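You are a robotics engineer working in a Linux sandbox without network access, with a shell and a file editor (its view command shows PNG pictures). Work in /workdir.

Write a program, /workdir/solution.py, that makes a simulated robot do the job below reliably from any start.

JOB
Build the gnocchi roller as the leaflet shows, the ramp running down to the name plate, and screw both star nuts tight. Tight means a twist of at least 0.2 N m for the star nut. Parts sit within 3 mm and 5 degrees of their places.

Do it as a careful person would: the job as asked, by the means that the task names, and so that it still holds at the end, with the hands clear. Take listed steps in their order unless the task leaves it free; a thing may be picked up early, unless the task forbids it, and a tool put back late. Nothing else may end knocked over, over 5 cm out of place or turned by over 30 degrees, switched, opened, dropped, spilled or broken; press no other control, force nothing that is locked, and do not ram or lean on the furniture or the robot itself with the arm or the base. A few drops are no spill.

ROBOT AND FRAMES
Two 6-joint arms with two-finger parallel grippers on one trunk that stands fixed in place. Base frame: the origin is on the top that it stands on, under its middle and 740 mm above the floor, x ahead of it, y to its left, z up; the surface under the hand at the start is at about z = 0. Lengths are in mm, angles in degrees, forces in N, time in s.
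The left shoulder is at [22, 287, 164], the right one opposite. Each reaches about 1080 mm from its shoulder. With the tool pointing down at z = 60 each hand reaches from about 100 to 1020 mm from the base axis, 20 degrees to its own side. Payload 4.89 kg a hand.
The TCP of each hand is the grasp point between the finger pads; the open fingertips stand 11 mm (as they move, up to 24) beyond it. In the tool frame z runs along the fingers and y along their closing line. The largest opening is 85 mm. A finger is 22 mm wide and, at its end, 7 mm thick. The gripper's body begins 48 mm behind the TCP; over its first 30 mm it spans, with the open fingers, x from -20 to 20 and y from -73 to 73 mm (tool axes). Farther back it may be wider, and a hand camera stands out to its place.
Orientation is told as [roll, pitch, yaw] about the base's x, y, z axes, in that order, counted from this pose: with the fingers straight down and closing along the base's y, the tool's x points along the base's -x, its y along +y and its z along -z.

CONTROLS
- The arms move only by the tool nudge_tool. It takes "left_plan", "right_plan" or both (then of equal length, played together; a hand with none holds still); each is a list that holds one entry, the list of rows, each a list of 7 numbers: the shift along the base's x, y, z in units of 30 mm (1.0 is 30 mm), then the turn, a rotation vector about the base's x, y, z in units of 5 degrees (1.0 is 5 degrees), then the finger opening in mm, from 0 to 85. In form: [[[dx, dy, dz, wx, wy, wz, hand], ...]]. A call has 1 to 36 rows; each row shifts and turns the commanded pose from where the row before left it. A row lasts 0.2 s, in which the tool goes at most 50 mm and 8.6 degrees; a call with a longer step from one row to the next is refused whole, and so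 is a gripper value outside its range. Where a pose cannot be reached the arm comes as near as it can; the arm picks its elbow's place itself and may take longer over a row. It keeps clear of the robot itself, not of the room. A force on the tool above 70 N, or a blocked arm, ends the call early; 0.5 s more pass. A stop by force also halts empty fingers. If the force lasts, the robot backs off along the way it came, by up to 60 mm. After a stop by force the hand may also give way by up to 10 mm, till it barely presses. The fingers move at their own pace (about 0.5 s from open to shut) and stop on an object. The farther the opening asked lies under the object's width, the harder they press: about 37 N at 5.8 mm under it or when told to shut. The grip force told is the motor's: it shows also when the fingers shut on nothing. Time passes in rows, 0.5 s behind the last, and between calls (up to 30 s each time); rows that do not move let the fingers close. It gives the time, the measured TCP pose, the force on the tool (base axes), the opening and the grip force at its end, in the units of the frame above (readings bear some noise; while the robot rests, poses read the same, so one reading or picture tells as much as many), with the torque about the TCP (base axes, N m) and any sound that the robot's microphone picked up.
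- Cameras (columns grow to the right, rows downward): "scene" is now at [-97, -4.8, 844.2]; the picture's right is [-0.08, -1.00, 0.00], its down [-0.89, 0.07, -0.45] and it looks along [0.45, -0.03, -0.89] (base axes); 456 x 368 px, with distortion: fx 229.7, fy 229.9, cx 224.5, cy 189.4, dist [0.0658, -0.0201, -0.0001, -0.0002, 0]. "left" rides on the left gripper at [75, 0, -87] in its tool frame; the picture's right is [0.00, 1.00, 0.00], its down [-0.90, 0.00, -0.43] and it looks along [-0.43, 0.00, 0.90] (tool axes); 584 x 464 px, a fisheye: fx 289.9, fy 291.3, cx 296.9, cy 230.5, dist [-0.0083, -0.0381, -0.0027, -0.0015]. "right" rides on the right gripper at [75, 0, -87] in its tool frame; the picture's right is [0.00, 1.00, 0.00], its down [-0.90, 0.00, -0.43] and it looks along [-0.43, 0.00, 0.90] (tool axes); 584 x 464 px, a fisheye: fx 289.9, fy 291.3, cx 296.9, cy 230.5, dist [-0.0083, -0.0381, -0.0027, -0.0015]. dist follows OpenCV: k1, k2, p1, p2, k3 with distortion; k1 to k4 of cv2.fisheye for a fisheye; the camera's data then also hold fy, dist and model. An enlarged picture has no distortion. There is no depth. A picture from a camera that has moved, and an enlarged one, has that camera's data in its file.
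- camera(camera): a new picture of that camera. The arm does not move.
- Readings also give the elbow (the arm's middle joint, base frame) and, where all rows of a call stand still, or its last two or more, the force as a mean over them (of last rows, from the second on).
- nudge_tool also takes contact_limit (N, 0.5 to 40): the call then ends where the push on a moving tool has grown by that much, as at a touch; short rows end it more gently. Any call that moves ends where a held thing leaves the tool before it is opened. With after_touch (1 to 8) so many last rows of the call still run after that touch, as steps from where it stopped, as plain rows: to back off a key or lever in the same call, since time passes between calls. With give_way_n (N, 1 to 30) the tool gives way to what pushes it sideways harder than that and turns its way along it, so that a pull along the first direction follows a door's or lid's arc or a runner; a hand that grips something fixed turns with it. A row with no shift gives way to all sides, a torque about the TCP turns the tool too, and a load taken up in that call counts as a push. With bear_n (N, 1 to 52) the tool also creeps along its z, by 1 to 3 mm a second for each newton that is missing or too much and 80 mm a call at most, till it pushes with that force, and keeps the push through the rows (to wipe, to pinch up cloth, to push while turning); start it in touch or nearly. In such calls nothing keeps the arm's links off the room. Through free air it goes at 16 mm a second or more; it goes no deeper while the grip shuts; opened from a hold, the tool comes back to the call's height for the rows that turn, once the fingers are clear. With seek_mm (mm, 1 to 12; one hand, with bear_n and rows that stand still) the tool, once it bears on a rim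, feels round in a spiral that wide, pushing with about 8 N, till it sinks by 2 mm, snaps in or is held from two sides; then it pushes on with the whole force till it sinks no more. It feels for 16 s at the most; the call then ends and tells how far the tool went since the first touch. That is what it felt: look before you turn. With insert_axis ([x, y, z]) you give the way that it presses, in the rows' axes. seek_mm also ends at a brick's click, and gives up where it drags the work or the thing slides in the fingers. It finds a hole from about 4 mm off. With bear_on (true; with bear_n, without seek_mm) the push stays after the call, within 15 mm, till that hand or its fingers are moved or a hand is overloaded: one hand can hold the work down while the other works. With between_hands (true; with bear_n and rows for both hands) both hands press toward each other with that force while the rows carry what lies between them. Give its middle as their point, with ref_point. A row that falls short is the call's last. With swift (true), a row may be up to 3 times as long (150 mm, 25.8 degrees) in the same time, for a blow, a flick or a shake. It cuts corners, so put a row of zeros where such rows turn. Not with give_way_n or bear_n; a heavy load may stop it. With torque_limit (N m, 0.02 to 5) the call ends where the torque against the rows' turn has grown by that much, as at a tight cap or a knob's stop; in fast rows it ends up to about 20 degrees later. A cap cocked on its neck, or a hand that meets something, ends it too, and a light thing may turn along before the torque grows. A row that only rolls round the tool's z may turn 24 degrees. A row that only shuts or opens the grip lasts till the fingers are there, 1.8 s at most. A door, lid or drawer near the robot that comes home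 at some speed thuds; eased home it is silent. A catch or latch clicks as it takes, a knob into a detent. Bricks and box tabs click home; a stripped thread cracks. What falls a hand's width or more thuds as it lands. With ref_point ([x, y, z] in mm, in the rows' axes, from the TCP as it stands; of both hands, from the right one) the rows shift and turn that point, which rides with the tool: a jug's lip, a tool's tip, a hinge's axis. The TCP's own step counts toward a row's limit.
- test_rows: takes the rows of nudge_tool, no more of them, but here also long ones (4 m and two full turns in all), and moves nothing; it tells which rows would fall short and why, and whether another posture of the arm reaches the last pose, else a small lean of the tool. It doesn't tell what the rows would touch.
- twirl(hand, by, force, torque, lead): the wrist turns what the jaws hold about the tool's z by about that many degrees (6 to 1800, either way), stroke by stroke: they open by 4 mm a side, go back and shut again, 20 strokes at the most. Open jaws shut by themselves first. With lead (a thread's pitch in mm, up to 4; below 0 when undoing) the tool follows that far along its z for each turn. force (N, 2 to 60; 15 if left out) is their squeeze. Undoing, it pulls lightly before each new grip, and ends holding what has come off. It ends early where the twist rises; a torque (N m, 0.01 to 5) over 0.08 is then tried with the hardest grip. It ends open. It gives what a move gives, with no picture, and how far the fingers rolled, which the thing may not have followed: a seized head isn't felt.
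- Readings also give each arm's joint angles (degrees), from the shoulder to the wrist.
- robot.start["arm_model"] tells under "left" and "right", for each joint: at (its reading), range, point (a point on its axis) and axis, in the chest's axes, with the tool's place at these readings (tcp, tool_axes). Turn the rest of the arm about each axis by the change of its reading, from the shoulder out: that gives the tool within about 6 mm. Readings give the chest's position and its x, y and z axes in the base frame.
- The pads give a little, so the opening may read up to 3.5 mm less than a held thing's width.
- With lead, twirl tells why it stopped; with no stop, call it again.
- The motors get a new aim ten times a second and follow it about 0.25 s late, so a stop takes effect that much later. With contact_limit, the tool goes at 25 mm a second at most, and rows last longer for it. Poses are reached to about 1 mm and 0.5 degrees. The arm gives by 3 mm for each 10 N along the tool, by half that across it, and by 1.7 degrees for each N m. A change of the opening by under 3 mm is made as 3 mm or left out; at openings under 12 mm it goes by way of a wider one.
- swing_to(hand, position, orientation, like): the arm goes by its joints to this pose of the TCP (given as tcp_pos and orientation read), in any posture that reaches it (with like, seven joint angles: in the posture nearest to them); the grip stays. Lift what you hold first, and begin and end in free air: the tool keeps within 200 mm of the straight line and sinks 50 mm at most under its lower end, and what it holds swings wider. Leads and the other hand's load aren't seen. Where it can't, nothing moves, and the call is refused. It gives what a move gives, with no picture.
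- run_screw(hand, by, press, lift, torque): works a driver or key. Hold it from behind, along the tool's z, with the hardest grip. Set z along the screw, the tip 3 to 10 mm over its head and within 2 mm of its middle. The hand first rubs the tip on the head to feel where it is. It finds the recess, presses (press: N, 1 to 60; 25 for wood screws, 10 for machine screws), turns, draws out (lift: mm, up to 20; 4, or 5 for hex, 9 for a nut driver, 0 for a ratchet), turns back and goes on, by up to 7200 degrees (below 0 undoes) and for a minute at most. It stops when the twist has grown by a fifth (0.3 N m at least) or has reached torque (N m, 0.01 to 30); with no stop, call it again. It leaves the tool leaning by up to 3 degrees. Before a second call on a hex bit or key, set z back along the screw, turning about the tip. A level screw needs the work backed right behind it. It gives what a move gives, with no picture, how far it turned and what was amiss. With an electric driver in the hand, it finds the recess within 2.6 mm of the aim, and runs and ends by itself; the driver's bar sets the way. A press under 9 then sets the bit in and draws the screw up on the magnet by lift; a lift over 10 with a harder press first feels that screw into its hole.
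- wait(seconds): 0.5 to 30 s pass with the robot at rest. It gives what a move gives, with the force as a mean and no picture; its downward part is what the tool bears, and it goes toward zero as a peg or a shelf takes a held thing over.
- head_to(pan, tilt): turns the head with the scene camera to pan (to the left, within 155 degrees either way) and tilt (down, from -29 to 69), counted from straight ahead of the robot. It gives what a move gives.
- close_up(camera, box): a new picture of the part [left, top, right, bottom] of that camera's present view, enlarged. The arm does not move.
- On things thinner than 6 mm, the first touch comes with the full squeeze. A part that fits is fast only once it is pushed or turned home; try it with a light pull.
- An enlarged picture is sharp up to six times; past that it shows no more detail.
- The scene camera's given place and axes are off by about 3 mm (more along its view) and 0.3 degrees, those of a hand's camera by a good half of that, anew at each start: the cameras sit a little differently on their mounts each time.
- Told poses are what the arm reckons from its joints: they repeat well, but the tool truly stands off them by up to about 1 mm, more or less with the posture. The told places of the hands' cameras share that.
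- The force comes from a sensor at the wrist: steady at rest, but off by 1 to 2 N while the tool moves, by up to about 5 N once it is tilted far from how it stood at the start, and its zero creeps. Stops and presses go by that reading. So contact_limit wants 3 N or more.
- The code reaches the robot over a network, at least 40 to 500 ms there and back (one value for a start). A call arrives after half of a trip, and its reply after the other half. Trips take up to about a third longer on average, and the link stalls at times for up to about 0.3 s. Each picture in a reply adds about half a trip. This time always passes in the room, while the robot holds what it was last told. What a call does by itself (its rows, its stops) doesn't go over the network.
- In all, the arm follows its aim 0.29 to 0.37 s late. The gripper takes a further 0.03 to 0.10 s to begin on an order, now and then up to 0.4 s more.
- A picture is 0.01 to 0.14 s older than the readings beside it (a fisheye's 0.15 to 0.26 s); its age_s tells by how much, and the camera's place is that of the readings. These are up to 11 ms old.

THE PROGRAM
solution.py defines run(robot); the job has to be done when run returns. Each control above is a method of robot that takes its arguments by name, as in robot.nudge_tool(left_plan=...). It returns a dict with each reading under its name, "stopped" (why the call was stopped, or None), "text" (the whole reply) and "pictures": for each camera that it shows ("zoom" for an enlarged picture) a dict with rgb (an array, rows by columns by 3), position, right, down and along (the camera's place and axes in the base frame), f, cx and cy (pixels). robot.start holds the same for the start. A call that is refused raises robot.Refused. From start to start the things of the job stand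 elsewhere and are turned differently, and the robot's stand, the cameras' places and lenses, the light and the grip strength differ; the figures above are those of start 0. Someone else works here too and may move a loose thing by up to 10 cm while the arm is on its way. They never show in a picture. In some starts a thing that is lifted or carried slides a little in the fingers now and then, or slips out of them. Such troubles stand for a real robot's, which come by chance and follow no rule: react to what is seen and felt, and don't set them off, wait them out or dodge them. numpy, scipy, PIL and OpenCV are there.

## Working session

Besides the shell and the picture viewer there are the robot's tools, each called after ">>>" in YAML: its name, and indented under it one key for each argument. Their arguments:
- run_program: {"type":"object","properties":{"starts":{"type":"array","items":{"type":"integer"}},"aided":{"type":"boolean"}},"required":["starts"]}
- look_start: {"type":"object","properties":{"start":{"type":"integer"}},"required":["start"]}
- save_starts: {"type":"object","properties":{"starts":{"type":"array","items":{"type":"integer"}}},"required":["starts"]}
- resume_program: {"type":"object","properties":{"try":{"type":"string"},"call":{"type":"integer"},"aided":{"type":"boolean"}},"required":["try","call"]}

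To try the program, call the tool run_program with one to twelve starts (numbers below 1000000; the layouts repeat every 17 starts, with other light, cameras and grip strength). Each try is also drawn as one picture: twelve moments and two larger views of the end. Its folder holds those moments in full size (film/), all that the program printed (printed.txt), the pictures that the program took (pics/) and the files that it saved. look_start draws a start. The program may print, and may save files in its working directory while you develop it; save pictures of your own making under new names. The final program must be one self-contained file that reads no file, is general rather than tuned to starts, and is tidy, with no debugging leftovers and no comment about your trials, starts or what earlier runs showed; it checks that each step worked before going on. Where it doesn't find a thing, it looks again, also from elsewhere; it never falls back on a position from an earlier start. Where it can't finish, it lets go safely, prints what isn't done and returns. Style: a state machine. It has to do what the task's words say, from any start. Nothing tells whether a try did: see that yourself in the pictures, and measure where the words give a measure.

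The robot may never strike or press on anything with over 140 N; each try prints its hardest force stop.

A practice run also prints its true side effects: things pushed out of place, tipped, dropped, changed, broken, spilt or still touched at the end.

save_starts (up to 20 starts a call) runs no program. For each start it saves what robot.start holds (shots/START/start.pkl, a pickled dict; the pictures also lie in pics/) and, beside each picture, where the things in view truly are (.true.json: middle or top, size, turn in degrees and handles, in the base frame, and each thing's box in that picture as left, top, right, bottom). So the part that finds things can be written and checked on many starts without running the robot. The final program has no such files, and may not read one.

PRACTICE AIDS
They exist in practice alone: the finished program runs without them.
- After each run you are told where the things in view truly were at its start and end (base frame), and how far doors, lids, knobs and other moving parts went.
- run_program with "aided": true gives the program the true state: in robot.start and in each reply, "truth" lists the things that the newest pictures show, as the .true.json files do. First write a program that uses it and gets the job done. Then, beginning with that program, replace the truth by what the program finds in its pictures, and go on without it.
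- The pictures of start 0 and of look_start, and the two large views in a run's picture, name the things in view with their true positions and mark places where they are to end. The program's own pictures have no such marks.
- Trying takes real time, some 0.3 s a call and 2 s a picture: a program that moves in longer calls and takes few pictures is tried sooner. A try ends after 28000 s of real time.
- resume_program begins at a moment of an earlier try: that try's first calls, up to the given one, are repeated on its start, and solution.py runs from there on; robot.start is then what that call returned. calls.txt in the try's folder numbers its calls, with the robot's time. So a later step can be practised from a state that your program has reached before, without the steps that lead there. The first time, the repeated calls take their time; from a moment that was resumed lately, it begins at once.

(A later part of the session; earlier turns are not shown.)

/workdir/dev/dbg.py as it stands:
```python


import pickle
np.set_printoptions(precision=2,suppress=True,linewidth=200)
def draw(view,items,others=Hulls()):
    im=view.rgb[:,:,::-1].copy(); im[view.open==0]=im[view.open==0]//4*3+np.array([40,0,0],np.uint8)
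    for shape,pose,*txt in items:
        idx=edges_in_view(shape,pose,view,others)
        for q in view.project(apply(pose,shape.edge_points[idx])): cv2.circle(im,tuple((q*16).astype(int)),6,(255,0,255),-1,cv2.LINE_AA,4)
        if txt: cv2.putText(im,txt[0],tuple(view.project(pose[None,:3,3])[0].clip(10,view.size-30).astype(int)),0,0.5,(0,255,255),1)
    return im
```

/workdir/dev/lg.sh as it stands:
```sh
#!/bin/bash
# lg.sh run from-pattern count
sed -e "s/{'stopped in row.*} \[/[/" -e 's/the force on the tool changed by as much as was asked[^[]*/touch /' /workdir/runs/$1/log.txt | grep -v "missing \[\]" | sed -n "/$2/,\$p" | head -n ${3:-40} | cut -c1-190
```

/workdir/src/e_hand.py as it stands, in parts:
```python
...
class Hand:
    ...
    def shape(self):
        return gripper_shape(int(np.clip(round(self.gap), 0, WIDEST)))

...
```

>>> run_program:
  starts: [51,61,46,48,37,42,41,47]

```text
start 51: the program ran to its end; ended at 1065 s after 460 calls; force stops 0; side effects: none; picture: runs/015_start51/film.png
truly, at the start (base frame, mm): gnocchi roller base middle [361.0, -35.0, 61.0], turned 135.0 degrees; ridged ramp middle [474.0, -205.0, 28.0], turned -45.0 degrees; side frame middle [569.0, -314.0, 59.0], turned 135.0 degrees; side frame middle [520.0, -265.0, 59.0], turned 135.0 degrees; plain roller middle [192.0, 65.0, 34.0], turned -128.0 degrees; crank roller middle [141.0, 149.0, 30.0], turned -128.0 degrees; hopper middle [651.0, -177.0, 33.0], turned 135.0 degrees; dough pusher middle [325.0, 124.0, 30.0], turned 177.0 degrees; star nut middle [547.0, -78.0, 29.0], turned -175.0 degrees; star nut middle [156.0, 253.0, 37.0], turned 142.0 degrees; gnocchi roller leaflet middle [158.0, -244.0, 133.0], turned 134.0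 degrees; side frame board middle [566.0, -212.0, 19.0], turned 135.0 degrees
truly, at the end (base frame, mm): gnocchi roller base middle [360.0, -35.0, 61.0], turned 135.0 degrees; ridged ramp middle [375.0, -21.0, 32.0], turned 135.0 degrees; side frame middle [315.0, -11.0, 63.0], turned 135.0 degrees; side frame middle [384.0, -80.0, 63.0], turned 134.0 degrees; plain roller middle [337.0, -58.0, 85.0], turned 134.0 degrees; crank roller middle [347.0, -11.0, 68.0], turned 135.0 degrees; hopper middle [351.0, -45.0, 122.0], turned 135.0 degrees; dough pusher middle [351.0, -45.0, 141.0], turned 134.0 degrees; star nut middle [315.0, -11.0, 131.0], turned 107.0 degrees; star nut middle [384.0, -81.0, 131.0], turned -142.0 degrees
The ramp is in place.
The first side frame is in place.
The second side frame is in place.
The plain roller is in place.
Setback in RELEASE: stopped in row 5 (right hand): the arm was blocked (upper arm on something outside); the commanded pose is now the measured one
The crank roller is in place.
The hopper is in place.
The first star nut is in place.
The second star nut is in place.
The dough pusher is in place.
The gnocchi roller is built.

start 61: the program ran to its end; ended at 447 s after 243 calls; force stops 0; side effects: none; picture: runs/015_start61/film.png
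truly, at the start (base frame, mm): gnocchi roller base middle [342.0, -11.0, 61.0], turned 136.0 degrees; ridged ramp middle [474.0, -205.0, 28.0], turned -45.0 degrees; side frame middle [569.0, -314.0, 59.0], turned 135.0 degrees; side frame middle [520.0, -265.0, 59.0], turned 135.0 degrees; plain roller middle [199.0, 82.0, 34.0], turned -132.0 degrees; crank roller middle [154.0, 169.0, 30.0], turned -132.0 degrees; hopper middle [675.0, -158.0, 33.0], turned 121.0 degrees; dough pusher middle [326.0, 165.0, 46.0], turned 154.0 degrees; star nut middle [576.0, -66.0, 28.0], turned -57.0 degrees; star nut middle [176.0, 272.0, 37.0], turned 138.0 degrees; gnocchi roller leaflet middle [199.0, -272.0, 133.0], turned 130.0 degrees; side frame board middle [566.0, -212.0, 19.0], turned 135.0 degrees
truly, at the end (base frame, mm): gnocchi roller base middle [342.0, -11.0, 61.0], turned 136.0 degrees; ridged ramp middle [356.0, 3.0, 32.0], turned 136.0 degrees; side frame middle [297.0, 12.0, 63.0], turned 136.0 degrees; side frame middle [367.0, -56.0, 63.0], turned 136.0 degrees; plain roller middle [169.0, 110.0, 34.0], turned -136.0 degrees; crank roller middle [154.0, 170.0, 30.0], turned -133.0 degrees; hopper middle [675.0, -158.0, 33.0], turned 121.0 degrees; dough pusher middle [326.0, 165.0, 46.0], turned 154.0 degrees; star nut middle [579.0, -64.0, 27.0], turned -6.0 degrees; star nut middle [176.0, 272.0, 37.0], turned 138.0 degrees
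The ramp is in place.
Setback in CARRY: stopped in row 9 (left hand): the held thing left the tool; the commanded pose is now the measured one
The first side frame is in place.
The second side frame is in place.
Setback in CARRY: stopped in row 5 (right hand): the held thing left the tool; the commanded pose is now the measured one
Setback in INSPECT: there is no way to handle the plain roller
Not done: plain roller, crank roller, hopper, first star nut, second star nut, dough pusher

start 46: the program ran to its end; ended at 1014 s after 448 calls; force stops 0; side effects: none; picture: runs/015_start46/film.png
truly, at the start (base frame, mm): gnocchi roller base middle [454.0, 31.0, 61.0], turned 91.0 degrees; ridged ramp middle [390.0, -180.0, 28.0], turned -90.0 degrees; side frame middle [380.0, -325.0, 59.0], turned 90.0 degrees; side frame middle [380.0, -255.0, 59.0], turned 90.0 degrees; plain roller middle [425.0, 248.0, 34.0], turned 171.0 degrees; crank roller middle [474.0, 334.0, 30.0], turned 171.0 degrees; hopper middle [516.0, -284.0, 33.0], turned 25.0 degrees; dough pusher middle [559.0, 229.0, 46.0], turned 81.0 degrees; star nut middle [535.0, -172.0, 37.0], turned 90.0 degrees; star nut middle [481.0, 158.0, 11.0], turned 125.0 degrees; side frame board middle [450.0, -250.0, 19.0], turned 90.0 degrees; roller board middle [476.0, 311.0, 10.0], turned 81.0 degrees
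truly, at the end (base frame, mm): gnocchi roller base middle [454.0, 31.0, 61.0], turned 91.0 degrees; ridged ramp middle [474.0, 31.0, 32.0], turned 91.0 degrees; side frame middle [438.0, 81.0, 63.0], turned 90.0 degrees; side frame middle [439.0, -18.0, 63.0], turned 90.0 degrees; plain roller middle [420.0, 31.0, 85.0], turned 90.0 degrees; crank roller middle [461.0, 57.0, 68.0], turned 91.0 degrees; hopper middle [439.0, 31.0, 122.0], turned 91.0 degrees; dough pusher middle [439.0, 31.0, 141.0], turned 91.0 degrees; star nut middle [438.0, 80.0, 131.0], turned 128.0 degrees; star nut middle [439.0, -18.0, 131.0], turned 124.0 degrees
The ramp is in place.
The first side frame is in place.
The second side frame is in place.
The plain roller is in place.
The crank roller is in place.
The hopper is in place.
The first star nut is in place.
The second star nut is in place.
The dough pusher is in place.
The gnocchi roller is built.

start 48: the program ran to its end; ended at 1193 s after 500 calls; force stops 0; side effects: none; picture: runs/015_start48/film.png
truly, at the start (base frame, mm): gnocchi roller base middle [437.0, 27.0, 61.0], turned 85.0 degrees; ridged ramp middle [390.0, -180.0, 28.0], turned -90.0 degrees; side frame middle [380.0, -325.0, 59.0], turned 90.0 degrees; side frame middle [380.0, -255.0, 59.0], turned 90.0 degrees; plain roller middle [375.0, 232.0, 34.0], turned 179.0 degrees; crank roller middle [412.0, 323.0, 30.0], turned 179.0 degrees; hopper middle [509.0, -319.0, 33.0], turned 74.0 degrees; dough pusher middle [432.0, 168.0, 30.0], turned -6.0 degrees; star nut middle [556.0, -193.0, 29.0], turned -127.0 degrees; star nut middle [499.0, 223.0, 29.0], turned 109.0 degrees; roller board middle [417.0, 301.0, 10.0], turned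 89.0 degrees; side frame board middle [450.0, -250.0, 19.0], turned 90.0 degrees
truly, at the end (base frame, mm): gnocchi roller base middle [436.0, 27.0, 61.0], turned 85.0 degrees; ridged ramp middle [456.0, 26.0, 32.0], turned 85.0 degrees; side frame middle [425.0, 77.0, 63.0], turned 85.0 degrees; side frame middle [417.0, -21.0, 63.0], turned 85.0 degrees; plain roller middle [403.0, 30.0, 85.0], turned 85.0 degrees; crank roller middle [446.0, 53.0, 68.0], turned 85.0 degrees; hopper middle [422.0, 29.0, 122.0], turned 86.0 degrees; dough pusher middle [422.0, 29.0, 141.0], turned 86.0 degrees; star nut middle [417.0, -21.0, 131.0], turned 8.0 degrees; star nut middle [425.0, 77.0, 131.0], turned 70.0 degrees
The ramp is in place.
The first side frame is in place.
The second side frame is in place.
The plain roller is in place.
The crank roller is in place.
The hopper is in place.
The first star nut is in place.
The second star nut is in place.
The dough pusher is in place.
The gnocchi roller is built.

start 37: the program ran to its end; ended at 1005 s after 448 calls; force stops 0; side effects: none; picture: runs/015_start37/film.png
truly, at the start (base frame, mm): gnocchi roller base middle [433.0, 53.0, 61.0], turned 91.0 degrees; ridged ramp middle [390.0, -180.0, 28.0], turned -90.0 degrees; side frame middle [380.0, -325.0, 59.0], turned 90.0 degrees; side frame middle [380.0, -255.0, 59.0], turned 90.0 degrees; plain roller middle [428.0, 223.0, 34.0], turned 174.0 degrees; crank roller middle [472.0, 311.0, 30.0], turned 174.0 degrees; hopper middle [522.0, -313.0, 33.0], turned 166.0 degrees; dough pusher middle [563.0, 211.0, 46.0], turned 84.0 degrees; star nut middle [549.0, -114.0, 11.0], turned 34.0 degrees; star nut middle [567.0, 354.0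, 37.0], turned 84.0 degrees; roller board middle [475.0, 288.0, 10.0], turned 84.0 degrees; side frame board middle [450.0, -250.0, 19.0], turned 90.0 degrees
truly, at the end (base frame, mm): gnocchi roller base middle [433.0, 53.0, 61.0], turned 91.0 degrees; ridged ramp middle [454.0, 53.0, 32.0], turned 91.0 degrees; side frame middle [417.0, 101.0, 63.0], turned 92.0 degrees; side frame middle [420.0, 3.0, 63.0], turned 92.0 degrees; plain roller middle [400.0, 51.0, 85.0], turned 91.0 degrees; crank roller middle [440.0, 78.0, 68.0], turned 91.0 degrees; hopper middle [419.0, 53.0, 122.0], turned -88.0 degrees; dough pusher middle [418.0, 52.0, 141.0], turned 92.0 degrees; star nut middle [417.0, 101.0, 131.0], turned 131.0 degrees; star nut middle [419.0, 3.0, 131.0], turned 8.0 degrees
The ramp is in place.
The first side frame is in place.
The second side frame is in place.
The plain roller is in place.
The crank roller is in place.
The hopper is in place.
The first star nut is in place.
The second star nut is in place.
The dough pusher is in place.
The gnocchi roller is built.

start 42: the program ran to its end; ended at 1110 s after 504 calls; force stops 0; side effects: none; picture: runs/015_start42/film.png
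truly, at the start (base frame, mm): gnocchi roller base middle [430.0, 20.0, 61.0], turned 90.0 degrees; ridged ramp middle [390.0, -180.0, 28.0], turned -90.0 degrees; side frame middle [380.0, -325.0, 59.0], turned 90.0 degrees; side frame middle [380.0, -255.0, 59.0], turned 90.0 degrees; plain roller middle [449.0, 228.0, 34.0], turned -179.0 degrees; crank roller middle [482.0, 321.0, 30.0], turned -179.0 degrees; hopper middle [504.0, -330.0, 33.0], turned 138.0 degrees; dough pusher middle [558.0, 151.0, 30.0], turned 0.0 degrees; star nut middle [573.0, -112.0, 11.0], turned 83.0 degrees; star nut middle [421.0, 181.0, 21.0], turned -87.0 degrees; side frame board middle [450.0, -250.0, 19.0], turned 90.0 degrees; gnocchi roller leaflet middle [184.0, -45.0, 133.0], turned 87.0 degrees; roller board middle [488.0, 299.0, 10.0], turned 91.0 degrees
truly, at the end (base frame, mm): gnocchi roller base middle [429.0, 20.0, 61.0], turned 90.0 degrees; ridged ramp middle [450.0, 21.0, 32.0], turned 90.0 degrees; side frame middle [414.0, 69.0, 63.0], turned 90.0 degrees; side frame middle [414.0, -29.0, 63.0], turned 90.0 degrees; plain roller middle [395.0, 20.0, 85.0], turned 90.0 degrees; crank roller middle [436.0, 45.0, 68.0], turned 90.0 degrees; hopper middle [414.0, 20.0, 122.0], turned 90.0 degrees; dough pusher middle [415.0, 20.0, 141.0], turned -90.0 degrees; star nut middle [414.0, -29.0, 131.0], turned 75.0 degrees; star nut middle [414.0, 69.0, 131.0], turned -170.0 degrees
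The ramp is in place.
The first side frame is in place.
The second side frame is in place.
The plain roller is in place.
The crank roller is in place.
The hopper is in place.
The first star nut is in place.
The second star nut is in place.
Setback in CARRY: stopped in row 12 (left hand): the held thing left the tool; the commanded pose is now the measured one
The dough pusher is in place.
The gnocchi roller is built.

start 41: the program ran to its end; ended at 1012 s after 477 calls; force stops 0; side effects: none; picture: runs/015_start41/film.png
truly, at the start (base frame, mm): gnocchi roller base middle [432.0, 30.0, 61.0], turned 91.0 degrees; ridged ramp middle [390.0, -180.0, 28.0], turned -90.0 degrees; side frame middle [380.0, -325.0, 59.0], turned 90.0 degrees; side frame middle [380.0, -255.0, 59.0], turned 90.0 degrees; plain roller middle [426.0, 224.0, 34.0], turned -180.0 degrees; crank roller middle [461.0, 316.0, 30.0], turned -180.0 degrees; hopper middle [567.0, -315.0, 33.0], turned -177.0 degrees; dough pusher middle [530.0, 140.0, 20.0], turned -16.0 degrees; star nut middle [531.0, -144.0, 29.0], turned 158.0 degrees; star nut middle [551.0, 369.0, 37.0], turned 90.0 degrees; side frame board middle [450.0, -250.0, 19.0], turned 90.0 degrees; roller board middle [466.0, 294.0, 10.0], turned 90.0 degrees
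truly, at the end (base frame, mm): gnocchi roller base middle [432.0, 30.0, 61.0], turned 91.0 degrees; ridged ramp middle [452.0, 30.0, 32.0], turned 92.0 degrees; side frame middle [416.0, 79.0, 63.0], turned 92.0 degrees; side frame middle [418.0, -20.0, 63.0], turned 92.0 degrees; plain roller middle [399.0, 29.0, 85.0], turned 92.0 degrees; crank roller middle [439.0, 56.0, 68.0], turned 91.0 degrees; hopper middle [418.0, 29.0, 122.0], turned -88.0 degrees; dough pusher middle [418.0, 28.0, 141.0], turned -88.0 degrees; star nut middle [416.0, 79.0, 131.0], turned -166.0 degrees; star nut middle [418.0, -19.0, 131.0], turned 7.0 degrees
The ramp is in place.
The first side frame is in place.
The second side frame is in place.
The plain roller is in place.
The crank roller is in place.
The hopper is in place.
The first star nut is in place.
The second star nut is in place.
The dough pusher is in place.
The gnocchi roller is built.

start 47: the program ran to its end; ended at 1021 s after 433 calls; force stops 0; side effects: none; picture: runs/015_start47/film.png
truly, at the start (base frame, mm): gnocchi roller base middle [353.0, -15.0, 61.0], turned 138.0 degrees; ridged ramp middle [474.0, -205.0, 28.0], turned -45.0 degrees; side frame middle [569.0, -314.0, 59.0], turned 135.0 degrees; side frame middle [520.0, -265.0, 59.0], turned 135.0 degrees; plain roller middle [225.0, 89.0, 34.0], turned -127.0 degrees; crank roller middle [171.0, 171.0, 30.0], turned -127.0 degrees; hopper middle [651.0, -177.0, 33.0], turned 135.0 degrees; dough pusher middle [326.0, 163.0, 46.0], turned 54.0 degrees; star nut middle [573.0, -193.0, 29.0], turned 150.0 degrees; star nut middle [183.0, 275.0, 37.0], turned 143.0 degrees; gnocchi roller leaflet middle [179.0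, -257.0, 133.0], turned 131.0 degrees; side frame board middle [566.0, -212.0, 19.0], turned 135.0 degrees
truly, at the end (base frame, mm): gnocchi roller base middle [353.0, -15.0, 61.0], turned 138.0 degrees; ridged ramp middle [367.0, 0.0, 32.0], turned 138.0 degrees; side frame middle [306.0, 8.0, 63.0], turned 138.0 degrees; side frame middle [379.0, -59.0, 63.0], turned 137.0 degrees; plain roller middle [331.0, -39.0, 85.0], turned 138.0 degrees; crank roller middle [339.0, 8.0, 68.0], turned 138.0 degrees; hopper middle [344.0, -27.0, 122.0], turned 136.0 degrees; dough pusher middle [344.0, -27.0, 141.0], turned -44.0 degrees; star nut middle [306.0, 7.0, 131.0], turned 114.0 degrees; star nut middle [379.0, -59.0, 131.0], turned 114.0 degrees
The ramp is in place.
The first side frame is in place.
The second side frame is in place.
The plain roller is in place.
The crank roller is in place.
The hopper is in place.
The first star nut is in place.
The second star nut is in place.
The dough pusher is in place.
The gnocchi roller is built.
```

```bash
cd /workdir && dev/lg.sh 015_start61 "CHOOSE.*plain" 80
```

```text
CHOOSE t=322 cpu=87 wall=10:42:59 call~189 plain roller
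  plan MOUNT right c0.8 w 35.4 open 53 53 lean 0>0 from [197.9 82.1 34.7] tilt0 yaw48 to [319.2 -34.8 85.3] tilt0 yaw-44
APPROACH t=322 cpu=87 wall=10:43:06 call~193 plain roller
   see d033 plain roller d [-0.2 -0.1 -1.0 -0.4 0.4 0.1] m0.83 e0.79 c0.93 s1.00
   see d034 plain roller d [0.2 0.2 -0.3 0.2 -0.3 -0.0] m0.83 e0.79 c0.93 s1.00
GRASP t=336 cpu=89 wall=10:43:22 call~198 plain roller
  gap 34.9
CARRY t=349 cpu=89 wall=10:43:39 call~205 plain roller
    ! nudge_tool row 5 (right hand): the held thing left the tool  [212.9 67.6 149.6] F [0.1 0.6 -0.3] T [-0.12, 0.02, -0.03] gap 25.6
  SETBACK stopped in row 5 (right hand): the held thing left the tool; the commanded pose is now the measured one
RECOVER t=353 cpu=89 wall=10:43:46 call~207 plain roller
SURVEY t=358 cpu=89 wall=10:43:51 call~209 plain roller
   note plain roller [167.9 110.8 33.2] tilt0 yaw44 m0.80 moved 124
CHOOSE t=363 cpu=94 wall=10:44:06 call~219 plain roller
INSPECT t=363 cpu=96 wall=10:44:09 call~219 plain roller
   see d036 plain roller d [1.4 -0.9 -0.2 0.0 0.3 -0.0] m0.85 e0.83 c0.89 s0.99
CHOOSE t=376 cpu=97 wall=10:44:22 call~222 plain roller
CHOOSE t=382 cpu=98 wall=10:44:30 call~223 plain roller
INSPECT t=382 cpu=100 wall=10:44:33 call~223 plain roller
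   see d037 plain roller d [-0.1 -0.0 -0.1 0.1 0.1 0.0] m0.85 e0.83 c0.89 s0.99
CHOOSE t=389 cpu=101 wall=10:44:43 call~226 plain roller
CHOOSE t=395 cpu=102 wall=10:44:52 call~227 plain roller
INSPECT t=395 cpu=105 wall=10:44:55 call~227 plain roller
   see d038 plain roller d [-0.2 0.0 0.1 0.1 0.2 -0.1] m0.85 e0.84 c0.89 s1.00
CHOOSE t=402 cpu=105 wall=10:45:03 call~230 plain roller
CHOOSE t=408 cpu=106 wall=10:45:10 call~231 plain roller
INSPECT t=408 cpu=108 wall=10:45:12 call~231 plain roller
   see d039 plain roller d [-0.0 0.1 -0.1 0.2 0.1 0.0] m0.86 e0.84 c0.90 s1.00
CHOOSE t=415 cpu=109 wall=10:45:21 call~234 plain roller
CHOOSE t=421 cpu=110 wall=10:45:29 call~235 plain roller
INSPECT t=421 cpu=113 wall=10:45:31 call~235 plain roller
   see d040 plain roller d [-0.1 0.0 -0.1 0.4 0.3 0.1] m0.85 e0.84 c0.89 s1.00
CHOOSE t=428 cpu=113 wall=10:45:43 call~238 plain roller
CHOOSE t=434 cpu=114 wall=10:45:54 call~239 plain roller
INSPECT t=434 cpu=117 wall=10:45:57 call~239 plain roller
   see d041 plain roller d [0.0 -0.1 0.2 0.3 0.3 -0.0] m0.85 e0.84 c0.89 s1.00
CHOOSE t=441 cpu=117 wall=10:46:08 call~242 plain roller
CHOOSE t=447 cpu=119 wall=10:46:17 call~243 plain roller
INSPECT t=447 cpu=121 wall=10:46:21 call~243 plain roller
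  SETBACK there is no way to handle the plain roller
GIVE_UP t=447 cpu=121 wall=10:46:21 call~243 plain roller
```

```bash
cd /workdir && dev/lg.sh 015_start51 "CHOOSE.*crank" 60
```

```text
CHOOSE t=336 cpu=84 wall=10:43:15 call~208 crank roller
  plan MOUNT right c4.7 w 35.4 open 53 53 lean 8>60 from [169.1 158.9 34.2] tilt78 yaw-128 to [362.7 -32.8 85.2] tilt10 yaw135
APPROACH t=336 cpu=86 wall=10:43:23 call~212 crank roller
   see d038 crank roller d [0.6 0.2 -0.9 -0.7 -0.2 0.3] m0.83 e0.78 c0.96 s1.00
   see d039 crank roller d [-0.2 -0.3 0.2 0.0 -0.3 -0.2] m0.83 e0.79 c0.93 s1.00
GRASP t=348 cpu=87 wall=10:43:36 call~217 crank roller
  gap 35.2
CARRY t=358 cpu=87 wall=10:43:48 call~222 crank roller
    ! nudge_tool  {'the right upper arm leant on something, up to 13 N': ''} [362.6 -15.0 193.3] F [0.9 -1.0 -1.9] T [0.07, 0.02, -0.15] gap 35.2
INSERT t=367 cpu=87 wall=10:44:03 call~224 crank roller
   hold d040 [-0.1 0.2 -2.2 0.2 0.4 0.2] m0.78 e0.85 c0.63 s0.76 gap 35.2
   base d041 [-0.2 -1.0 -0.4 -0.1 -0.0 -0.1] m0.80 s0.72 to go [-0.4 -0.6 -101.9 0.4 -0.3 0.2]
    ! nudge_tool  {'the right upper arm leant on something, up to 13 N': ''} [362.5 -15.6 192.4] F [1.1 -1.2 -1.9] T [0.1, 0.04, -0.18] gap 35.2
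    ! nudge_tool  {'the right upper arm leant on something, up to 11 N': ''} [361.1 -15.5 193.1] F [1.1 -1.0 -1.6] T [0.12, 0.01, -0.16] gap 35.2
    ! nudge_tool  {'the right upper arm leant on something, up to 25 N': ''} [362.5 -15.1 140.5] F [1.3 -0.9 -1.6] T [0.1, 0.03, -0.16] gap 35.2
   hold d042 [-0.2 0.2 0.5 -0.6 -0.0 -0.2] m0.76 e0.80 c0.65 s0.76 gap 35.2
   base d043 [-0.0 0.0 0.3 0.1 0.0 0.0] m0.80 s0.57 to go [0.0 0.2 -48.5 -0.7 0.3 0.2]
    ! nudge_tool  {'the right upper arm leant on something, up to 35 N': '', 'hardest press of base, trunk or arm so far': '35 N'} [362.1 -14.7 133.2] F [1.7 -1.6 -1.5] T [0.16, 0.03, -0.24]
    ! nudge_tool  {'the right upper arm leant on something, up to 35 N': '', 'hardest press of base, trunk or arm so far': '35 N'} [363.0 -15.2 133.0] F [1.3 -1.7 -1.8] T [0.15, 0.03, -0.22]
    ! nudge_tool  {'the right upper arm leant on something, up to 34 N': '', 'hardest press of base, trunk or arm so far': '35 N'} [363.1 -15.3 133.0] F [1.6 -1.4 -1.7] T [0.14, 0.04, -0.21]
    ! nudge_tool  {'the right upper arm leant on something, up to 33 N': '', 'hardest press of base, trunk or arm so far': '35 N'} [362.0 -15.1 133.1] F [1.0 -1.3 -1.3] T [0.15, -0.04, -0.15
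    ! nudge_tool  {'the right upper arm leant on something, up to 57 N': '', 'hardest press of base, trunk or arm so far': '57 N'} [362.1 -14.1 92.5] F [0.7 -0.2 6.1] T [0.2, 0.1, -0.18] gap
RELEASE t=386 cpu=88 wall=10:44:40 call~235 crank roller
    ! nudge_tool  {'the right upper arm leant on something, up to 57 N': '', 'hardest press of base, trunk or arm so far': '57 N'} [362.1 -13.5 93.7] F [1.3 -1.3 0.8] T [0.14, -0.01, -0.19] 
    ! nudge_tool row 5 (right hand): the arm was blocked (upper arm on something outside) {'the right upper arm leant on something, up to 74 N': '', 'hardest press of base, trunk or arm so f
    feel short by [-22.3 -23.7 -18.9]
  SETBACK stopped in row 5 (right hand): the arm was blocked (upper arm on something outside); the commanded pose is now the measured one
RECOVER t=390 cpu=88 wall=10:44:47 call~237 crank roller
    ! nudge_tool  {'the right upper arm leant on something, up to 66 N': '', 'hardest press of base, trunk or arm so far': '73 N', 'stops so far': 1} [370.0 -6.0 101.1] F [1.3 -1.5 0.1] T [0
    ! nudge_tool row 4 (right hand): the arm was blocked (upper arm on something outside) {'the right upper arm leant on something, up to 73 N': '', 'hardest press of base, trunk or arm so f
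    feel short by [-26.2 -27.0 -19.3]
SURVEY t=393 cpu=88 wall=10:44:51 call~239 crank roller
    ! nudge_tool  {'the right upper arm leant on something, up to 65 N': '', 'hardest press of base, trunk or arm so far': '73 N', 'stops so far': 2} [290.1 -210.3 619.4] F [-0.5 0.3 -0.1] T
   note leaflet [168.0 -235.4 -0.1] tilt1 yaw-48 m0.48 moved 20
CHOOSE t=398 cpu=91 wall=10:45:03 call~249 crank roller
  plan MOUNT left c7.0 w 35.4 open 53 53 lean 50>50 from [363.1 -31.4 85.5] tilt10 yaw135 to [363.5 -32.2 85.1] tilt10 yaw135
APPROACH t=398 cpu=93 wall=10:45:11 call~253 crank roller
    ! nudge_tool  {'hardest press of base, trunk or arm so far': '73 N', 'stops so far': 2} [402.8 24.2 189.8] F [-2.1 0.7 1.6] T [0.07, -0.33, 0.21] gap 53.5
   see d045 crank roller d [0.2 1.0 0.2 1.5 -0.8 0.1] m0.73 e0.69 c0.82 s0.73
    ! nudge_tool  {'hardest press of base, trunk or arm so far': '73 N', 'stops so far': 2} [402.2 24.2 144.6] F [-2.3 -0.5 2.0] T [0.19, -0.38, 0.15] gap 53.5
   see d046 crank roller d [-0.5 -1.8 -0.8 -0.8 0.2 -0.3] m0.79 e0.80 c0.78 s0.76
VERIFY t=441 cpu=286 wall=10:49:16 call~257 crank roller
   seated d047 True off [1.2 0.4 0.3] m0.78 s0.76 base [-0.1 0.0 0.0 0.0 0.0 0.0]
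SURVEY t=441 cpu=286 wall=10:49:19 call~258 hopper
    ! nudge_tool  {'hardest press of base, trunk or arm so far': '73 N', 'stops so far': 2} [289.9 210.7 620.0] F [-0.6 1.4 0.0] T [-0.2, -0.11, -0.01] gap 53.5
   note leaflet [168.1 -235.4 -0.2] tilt1 yaw-48 m0.48 moved 20
CHOOSE t=448 cpu=289 wall=10:49:33 call~268 hopper
  plan MOUNT left c0.2 w 36.8 open 55 55 lean 0>0 from [650.9 -176.8 16.7] tilt0 yaw135 to [350.5 -45.9 104.6] tilt0 yaw135
APPROACH t=448 cpu=289 wall=10:49:37 call~272 hopper
    ! nudge_tool  {'hardest press of base, trunk or arm so far': '73 N', 'stops so far': 2} [651.9 -177.9 168.0] F [-0.4 0.5 0.0] T [-0.07, -0.06, 0.0] gap 53.5
   see d049 hopper d [-0.1 0.3 -1.1 -0.3 -0.1 -0.0] m0.91 e0.92 c0.91 s1.00
    ! nudge_tool  {'hardest press of base, trunk or arm so far': '73 N', 'stops so far': 2} [650.9 -176.7 119.5] F [-0.3 0.8 0.3] T [-0.11, -0.06, 0.0] gap 53.5
   see d050 hopper d [-0.1 0.1 0.7 -0.0 0.1 -0.0] m0.90 e0.88 c0.92 s1.00
GRASP t=460 cpu=290 wall=10:49:52 call~277 hopper
    ! nudge_tool  {'hardest press of base, trunk or arm so far': '73 N', 'stops so far': 2} [650.9 -176.8 110.6] F [-0.4 1.4 0.7] T [-0.19, -0.07, 0.01] gap 53.5
    ! nudge_tool  {'hardest press of base, trunk or arm so far': '73 N', 'stops so far': 2} [651.1 -175.9 90.7] F [-0.1 0.8 0.5] T [-0.12, -0.03, 0.0] gap 53.5
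    ! nudge_tool  {'hardest press of base, trunk or arm so far': '73 N', 'stops so far': 2} [650.7 -176.7 89.4] F [0.0 0.5 0.4] T [-0.08, -0.02, -0.01] gap 53.5
    ! nudge_tool  {'hardest press of base, trunk or arm so far': '73 N', 'stops so far': 2} [650.9 -176.0 90.6] F [0.2 0.7 0.7] T [-0.1, 0.0, 0.0] gap 53.5
    ! nudge_tool  {'hardest press of base, trunk or arm so far': '73 N', 'stops so far': 2} [651.0 -176.0 49.9] F [-0.5 0.2 -0.2] T [-0.02, -0.1, 0.0] gap 53.5
    ! nudge_tool  {'hardest press of base, trunk or arm so far': '73 N', 'stops so far': 2} [651.0 -175.9 50.1] F [-0.3 0.6 0.5] T [-0.11, -0.05, -0.01] gap 36.8
```

View /workdir/runs/015_start61/film.png

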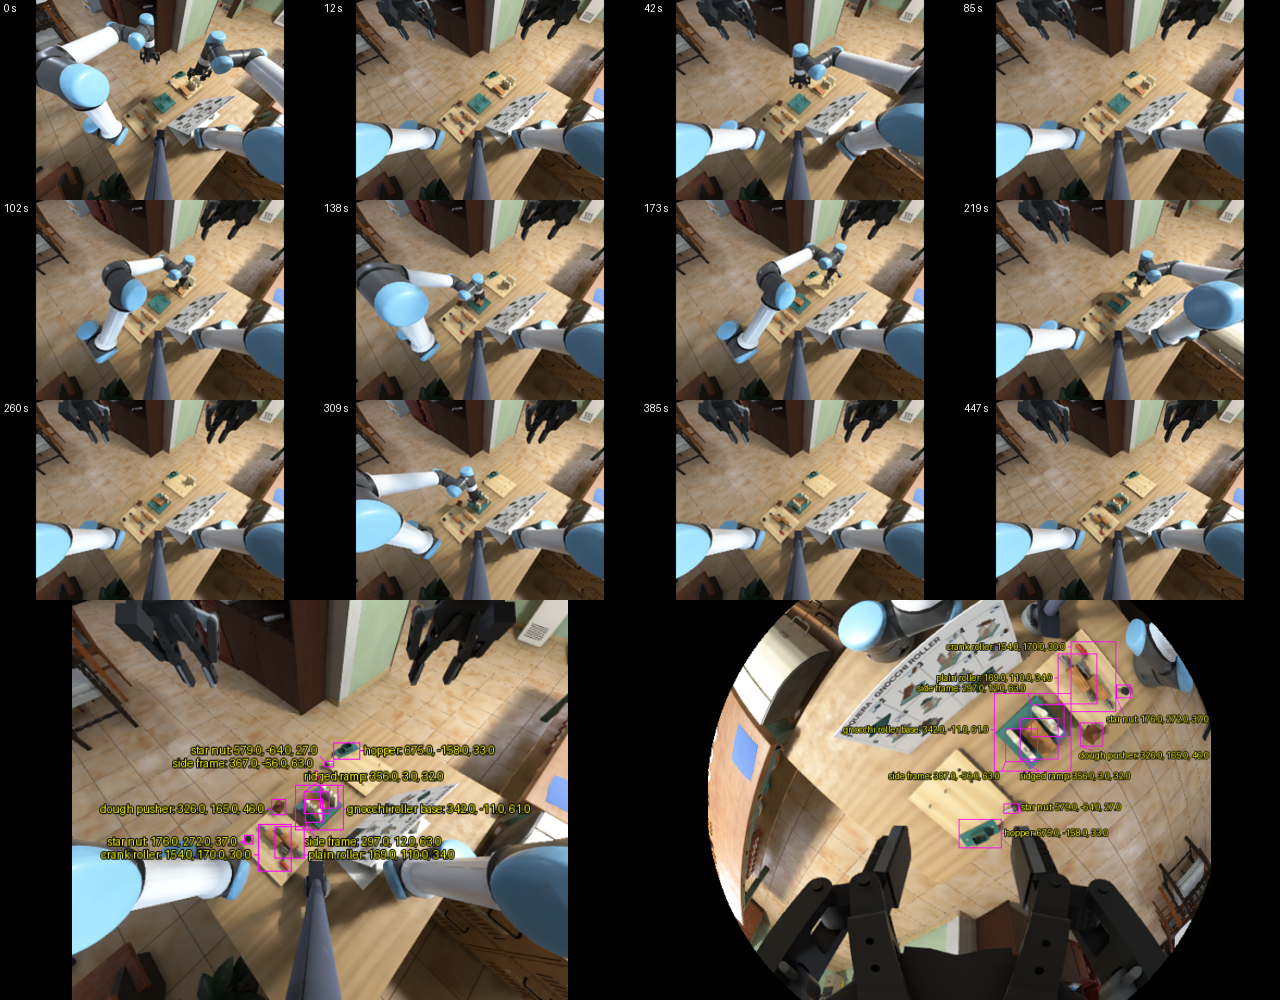

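```bash
cd /workdir && grep -n "leaflet" runs/015_start51/log.txt | cut -c1-200 | head -20; grep -c leant runs/015_*/log.txt; ls runs/015_start51 | head -80 | tr '\n' ' '; cat dev/snap.py; cat dev/common.py
```

```text
2:   note leaflet [158.6 -247.7 -1.8] tilt0 yaw-47 m0.56 
9:   note leaflet [156.2 -244.6 -1.2] tilt1 yaw-46 m0.55 
133:   note leaflet [168.0 -235.4 -0.1] tilt1 yaw-48 m0.48 moved 20
146:   note leaflet [168.1 -235.4 -0.2] tilt1 yaw-48 m0.48 moved 20
185:   note leaflet [177.1 -236.8 -2.6] tilt1 yaw132 m0.68 moved 479
runs/015_start37/log.txt:0
runs/015_start41/log.txt:0
runs/015_start42/log.txt:0
runs/015_start46/log.txt:0
runs/015_start47/log.txt:0
runs/015_start48/log.txt:0
runs/015_start51/log.txt:14
runs/015_start61/log.txt:0
calls.txt d001_seebase.jpg d002_seebase.jpg d003_seebase.jpg d004_seebase.jpg d005_stock.jpg d006_seeramp.jpg d007_seeramp.jpg d008_hold.jpg d009_base.jpg d010_hold.jpg d011_base.jpg d012_seated.jpg d013_stock.jpg d014_seeside.jpg d015_seeside.jpg d016_hold.jpg d017_base.jpg d018_hold.jpg d019_base.jpg d020_seated.jpg d021_stock.jpg d022_seeside.jpg d023_seeside.jpg d024_hold.jpg d025_base.jpg d026_hold.jpg d027_base.jpg d028_seated.jpg d029_stock.jpg d030_seeplain.jpg d031_seeplain.jpg d032_hold.jpg d033_base.jpg d034_hold.jpg d035_base.jpg d036_seated.jpg d037_stock.jpg d038_seecrank.jpg d039_seecrank.jpg d040_hold.jpg d041_base.jpg d042_hold.jpg d043_base.jpg d044_stock.jpg d045_seecrank.jpg d046_seecrank.jpg d047_seated.jpg d048_stock.jpg d049_seehoppe.jpg d050_seehoppe.jpg d051_hold.jpg d052_base.jpg d053_hold.jpg d054_base.jpg d055_seated.jpg d056_stock.jpg d057_seestar.jpg d058_seestar.jpg d059_hold.jpg d060_base.jpg d061_hold.jpg d062_base.jpg d063_seated.jpg d064_seated.jpg d065_seated.jpg d066_seated.jpg d067_stock.jpg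 d068_seestar.jpg d069_seestar.jpg d070_hold.jpg d071_hold.jpg d072_seestar.jpg d073_seestar.jpg d074_seestar.jpg d075_hold.jpg d076_base.jpg d077_hold.jpg d078_base.jpg d079_seated.jpg exec(open('/workdir/dev/common.py').read())
_src=open('/workdir/dev/log.py').read()
exec(_src[_src.index('_C=[0]'):_src.index('def run(robot)')])
def f1(v): return '['+' '.join('%.1f'%x for x in np.ravel(v))+']'
def ps(p): return 'None' if p is None else '%s tilt%.0f yaw%.0f'%(f1(p[:3,3]),angle_between(p[:3,2],UP),heading(p[:2,0]))
class Stub:
    class Refused(Exception): pass
    def test_rows(s,**k): return {'text':'ok'}
def job(run,call):
    s=pickle.load(open('/workdir/runs/%s/snap%04d.pkl'%(run,call),'rb')); _M.clear(); return restore(Stub(),s),s
def calls(run): return sorted(int(f[-8:-4]) for f in glob.glob('/workdir/runs/%s/snap*.pkl'%run))
def link_gaps(j,hand,pose):
    out=[]
    for k,(a,b,r) in enumerate(hand.arm.posture(pose[None])[2]):
        c=a[0]+np.linspace(0,1,40)[:,None]*(b-a)[0]
        for t in j.world.standing():
            P=apply(t.pose,t.shape.points); d=cKDTree(P).query(c); i=d[0].argmin(); out.append((round(d[0][i]-r,1),k,t.kind.name,'%.2f'%(i/39),f1(P[d[1][i]])))
    return sorted(out)
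def zooms(run):
    d='/workdir/runs/'+run; cs=[int(l.split()[0]) for l in open(d+'/calls.txt') if 'close_up' in l]
    fs=sorted(glob.glob(d+'/pics/*zoom.json'),key=lambda f:int(os.path.basename(f).split('_')[0])); assert len(cs)==len(fs),(len(cs),len(fs))
    return dict(zip(cs,fs))
def pic(f):
    p=json.load(open(f)); p['rgb']=cv2.imread(f[:-4]+'png')[:,:,::-1].copy(); return p
def hand_view(j,files,hand=None):
    h=hand or j.hand; v=View([pic(f) for f in files],h.camera); h.pose=v.told@inv(h.mount)
    v.mask([apply(h.pose,x.corners) for x in h.shape.in_view.solids],1.5); return v
def holds(run,kinds=None):
    """(job, view, call) for each picture taken of a held part"""
    Z=zooms(run); C=calls(run)
    for a,b in zip(C,C[1:]):
        s=pickle.load(open('/workdir/runs/%s/snap%04d.pkl'%(run,a),'rb'))
        if s['state'] in('INSERT','SET_DOWN'):
            j,s=job(run,a)
            if kinds and j.part.kind not in kinds: continue
            for c in Z:
                if a<c<=b and not(c-1 in Z): yield j,hand_view(j,[Z[c]]),c
def show(ims,cols=3,name='a',size=500):
    ims=[cv2.resize(i,(size,size)) for i in ims]; ims+=[ims[0]*0]*(-len(ims)%cols)
    cv2.imwrite('/workdir/view/%s.png'%name,np.vstack([np.hstack(ims[i:i+cols]) for i in range(0,len(ims),cols)]))
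import pickle,time,glob,sys,os,json
for f in sorted(glob.glob('/workdir/src/*.py'))+['/workdir/dev/dbg.py']: exec(compile(open(f).read(),f,'exec'))
KIND={'gnocchi roller base':BASE,'ridged ramp':RAMP,'side frame':FRAME,'plain roller':PLAIN_ROLLER,'crank roller':CRANK_ROLLER,'hopper':HOPPER,'dough pusher':PUSHER,'star nut':NUT,'gnocchi roller leaflet':LEAFLET,'side frame board':FRAME_BOARD,'roller board':ROLLER_BOARD}
MOUNT=shift(*CAMERA_PLACE)@rot_y(-CAMERA_TILT)@rot_z(90)
def mkview(pics,arms,hand=None):
    cam=Camera.__new__(Camera); cam.correction=np.eye(4); cam.table_tint=np.array([0.18,0.33]); v=View(pics,cam)
    for h in (HANDS if hand is None else (hand,)):
        T=shift(330,260 if h=='left' else -260,580)@DOWNWARD if hand is None else v.told@inv(MOUNT)
        v.mask([apply(T,s.corners) for s in gripper_shape(85).in_view.solids],1.5 if hand else 8)
        if not hand:
            ball=unit(np.array(list(itertools.product((-1,0,1),repeat=3))))
            v.mask([np.r_[a[0]+ball*rr,b[0]+ball*rr] for a,b,rr in arms[h].posture(T[None])[2]],10)
    if not hand: v.mask([s.corners for s in MAST.shape.hulls.solids],8)
    cam.balance(v)
    return v
def loadviews(d):
    out,am,chest=pickle.load(open(d+'/survey.pkl','rb')); arms={h:Arm(am[h],np.array(chest)) for h in HANDS}
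    views=[('scene',mkview([p for tag,p,r in out if tag=='tile'],arms))]
    for i,(tag,p,r) in enumerate(out):
        if tag in('wide','near'):
            h='right' if i<11 else 'left'; views.append((h,mkview([p],arms,h)))
    return views
```

View /workdir/runs/015_start51/film.png

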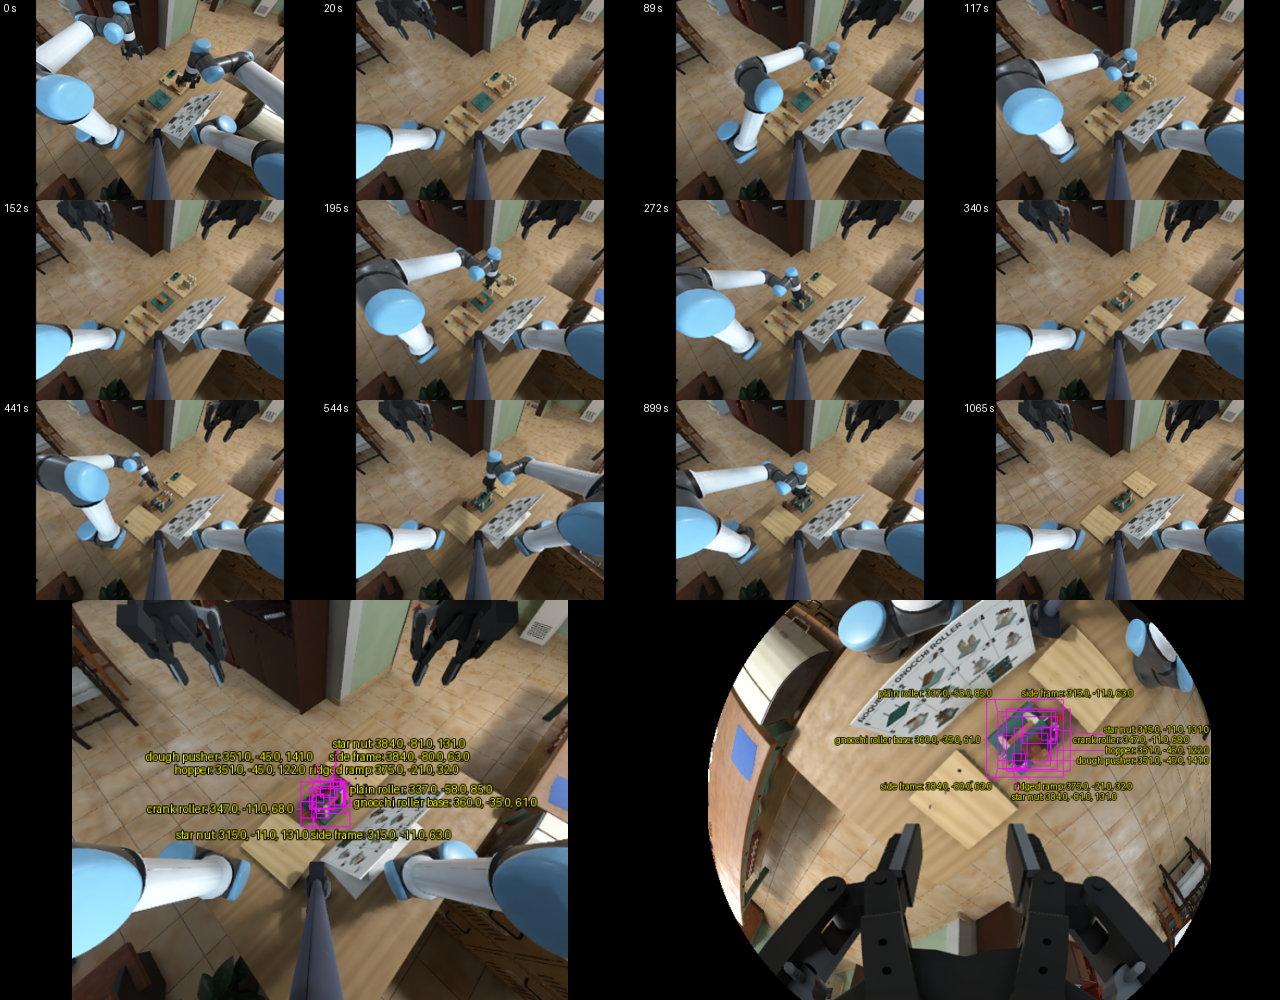

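```bash
cd /workdir && rm -f view/a.png && python3 - <<'E'
import cv2,glob,numpy as np
a=cv2.imread('runs/015_start51/d005_stock.jpg'); print(a.shape)
fs=sorted(glob.glob('runs/015_start51/d*_stock.jpg')); b=cv2.imread(fs[-1])
h,w=a.shape[:2]
cv2.imwrite('view/a.png',np.hstack([x[h//4:,w*4//10:] for x in(a,b)]))
E
grep -h "note leaflet" runs/01[345]_*/log.txt | cut -c1-90 | wc -l; for d in runs/01[345]_*; do echo $d $(grep "note leaflet" $d/log.txt | sed 's/note leaflet//' | tr -d '\n' | cut -c1-220); done
```

```text
(1098, 1757, 3)
51
runs/013_start22 [176.8 -4.8 1.6] tilt0 yaw89 m0.79 [178.8 -4.6 1.8] tilt0 yaw89 m0.79
runs/013_start23 [173.5 18.9 -4.0] tilt1 yaw91 m0.78 [177.5 15.4 -1.9] tilt1 yaw91 m0.77
runs/013_start27 [194.5 -271.2 -2.1] tilt0 yaw130 m0.68 [198.8 -270.7 -0.5] tilt0 yaw130 m0.68
runs/013_start28 [176.4 -54.8 3.2] tilt1 yaw94 m0.65 [174.1 -52.9 1.1] tilt1 yaw94 m0.65
runs/014_start20 [165.9 -9.8 -0.7] tilt0 yaw88 m0.70
runs/014_start21 [176.6 -61.6 -0.0] tilt0 yaw90 m0.60 [178.0 -63.0 -0.1] tilt0 yaw90 m0.60
runs/014_start24 [180.3 -24.2 -0.2] tilt0 yaw95 m0.67 [183.0 -20.9 -0.5] tilt0 yaw95 m0.67
runs/014_start25 [183.8 -44.1 -1.2] tilt0 yaw87 m0.69 [185.5 -42.6 -1.1] tilt0 yaw87 m0.69
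runs/014_start26 [158.5 -229.9 0.4] tilt0 yaw130 m0.70 [154.7 -236.5 0.4] tilt0 yaw130 m0.68
runs/014_start29 [172.4 -16.2 -2.1] tilt0 yaw93 m0.68
runs/014_start30 [177.7 -257.1 0.8] tilt0 yaw131 m0.65 [179.8 -256.6 0.6] tilt0 yaw131 m0.69
runs/014_start31 [158.6 12.7 2.3] tilt0 yaw90 m0.75 [157.8 11.3 1.7] tilt0 yaw90 m0.75
runs/014_start32 [166.1 -63.2 -1.2] tilt0 yaw92 m0.71 [170.4 -62.1 1.1] tilt0 yaw92 m0.76
runs/014_start34 [160.5 -243.8 -0.7] tilt1 yaw134 m0.65 [164.6 -247.1 -2.0] tilt1 yaw133 m0.63 [159.6 -238.8 1.7] tilt0 yaw133 m0.75 moved 16
runs/014_start35 [165.6 46.0 0.2] tilt0 yaw89 m0.76 [163.0 47.3 0.7] tilt0 yaw89 m0.75
runs/014_start44 [192.1 -275.7 1.0] tilt0 yaw130 m0.63 [198.9 -272.8 0.2] tilt0 yaw130 m0.69
runs/015_start37 [170.8 -10.4 -3.2] tilt1 yaw89 m0.79 [172.3 -7.5 -1.3] tilt0 yaw89 m0.80
runs/015_start41 [180.8 -18.0 -0.1] tilt0 yaw95 m0.65 [182.6 -20.7 -0.5] tilt0 yaw95 m0.65
runs/015_start42 [180.5 -42.5 -0.2] tilt0 yaw87 m0.67 [184.7 -44.9 1.2] tilt1 yaw87 m0.77
runs/015_start46 [171.8 -19.6 -2.1] tilt1 yaw93 m0.65 [173.1 -18.6 -3.1] tilt1 yaw93 m0.74
runs/015_start47 [180.6 -249.6 0.0] tilt0 yaw132 m0.69 [178.8 -256.4 -0.0] tilt0 yaw131 m0.70
runs/015_start48 [161.1 11.2 3.0] tilt0 yaw90 m0.76 [158.2 13.4 0.1] tilt0 yaw90 m0.67 [169.7 7.6 -1.2] tilt0 yaw87 m0.69 moved 22
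runs/015_start51 [158.6 -247.7 -1.8] tilt0 yaw-47 m0.56 [156.2 -244.6 -1.2] tilt1 yaw-46 m0.55 [168.0 -235.4 -0.1] tilt1 yaw-48 m0.48 moved 20 [168.1 -235.4 -0.2] tilt1 yaw-48 m0.48 moved 20 [177.1 -236.8 -2.6] tilt1 ya
runs/015_start61 [203.4 -272.5 0.3] tilt0 yaw131 m0.67 [199.8 -272.1 0.2] tilt0 yaw131 m0.67
```

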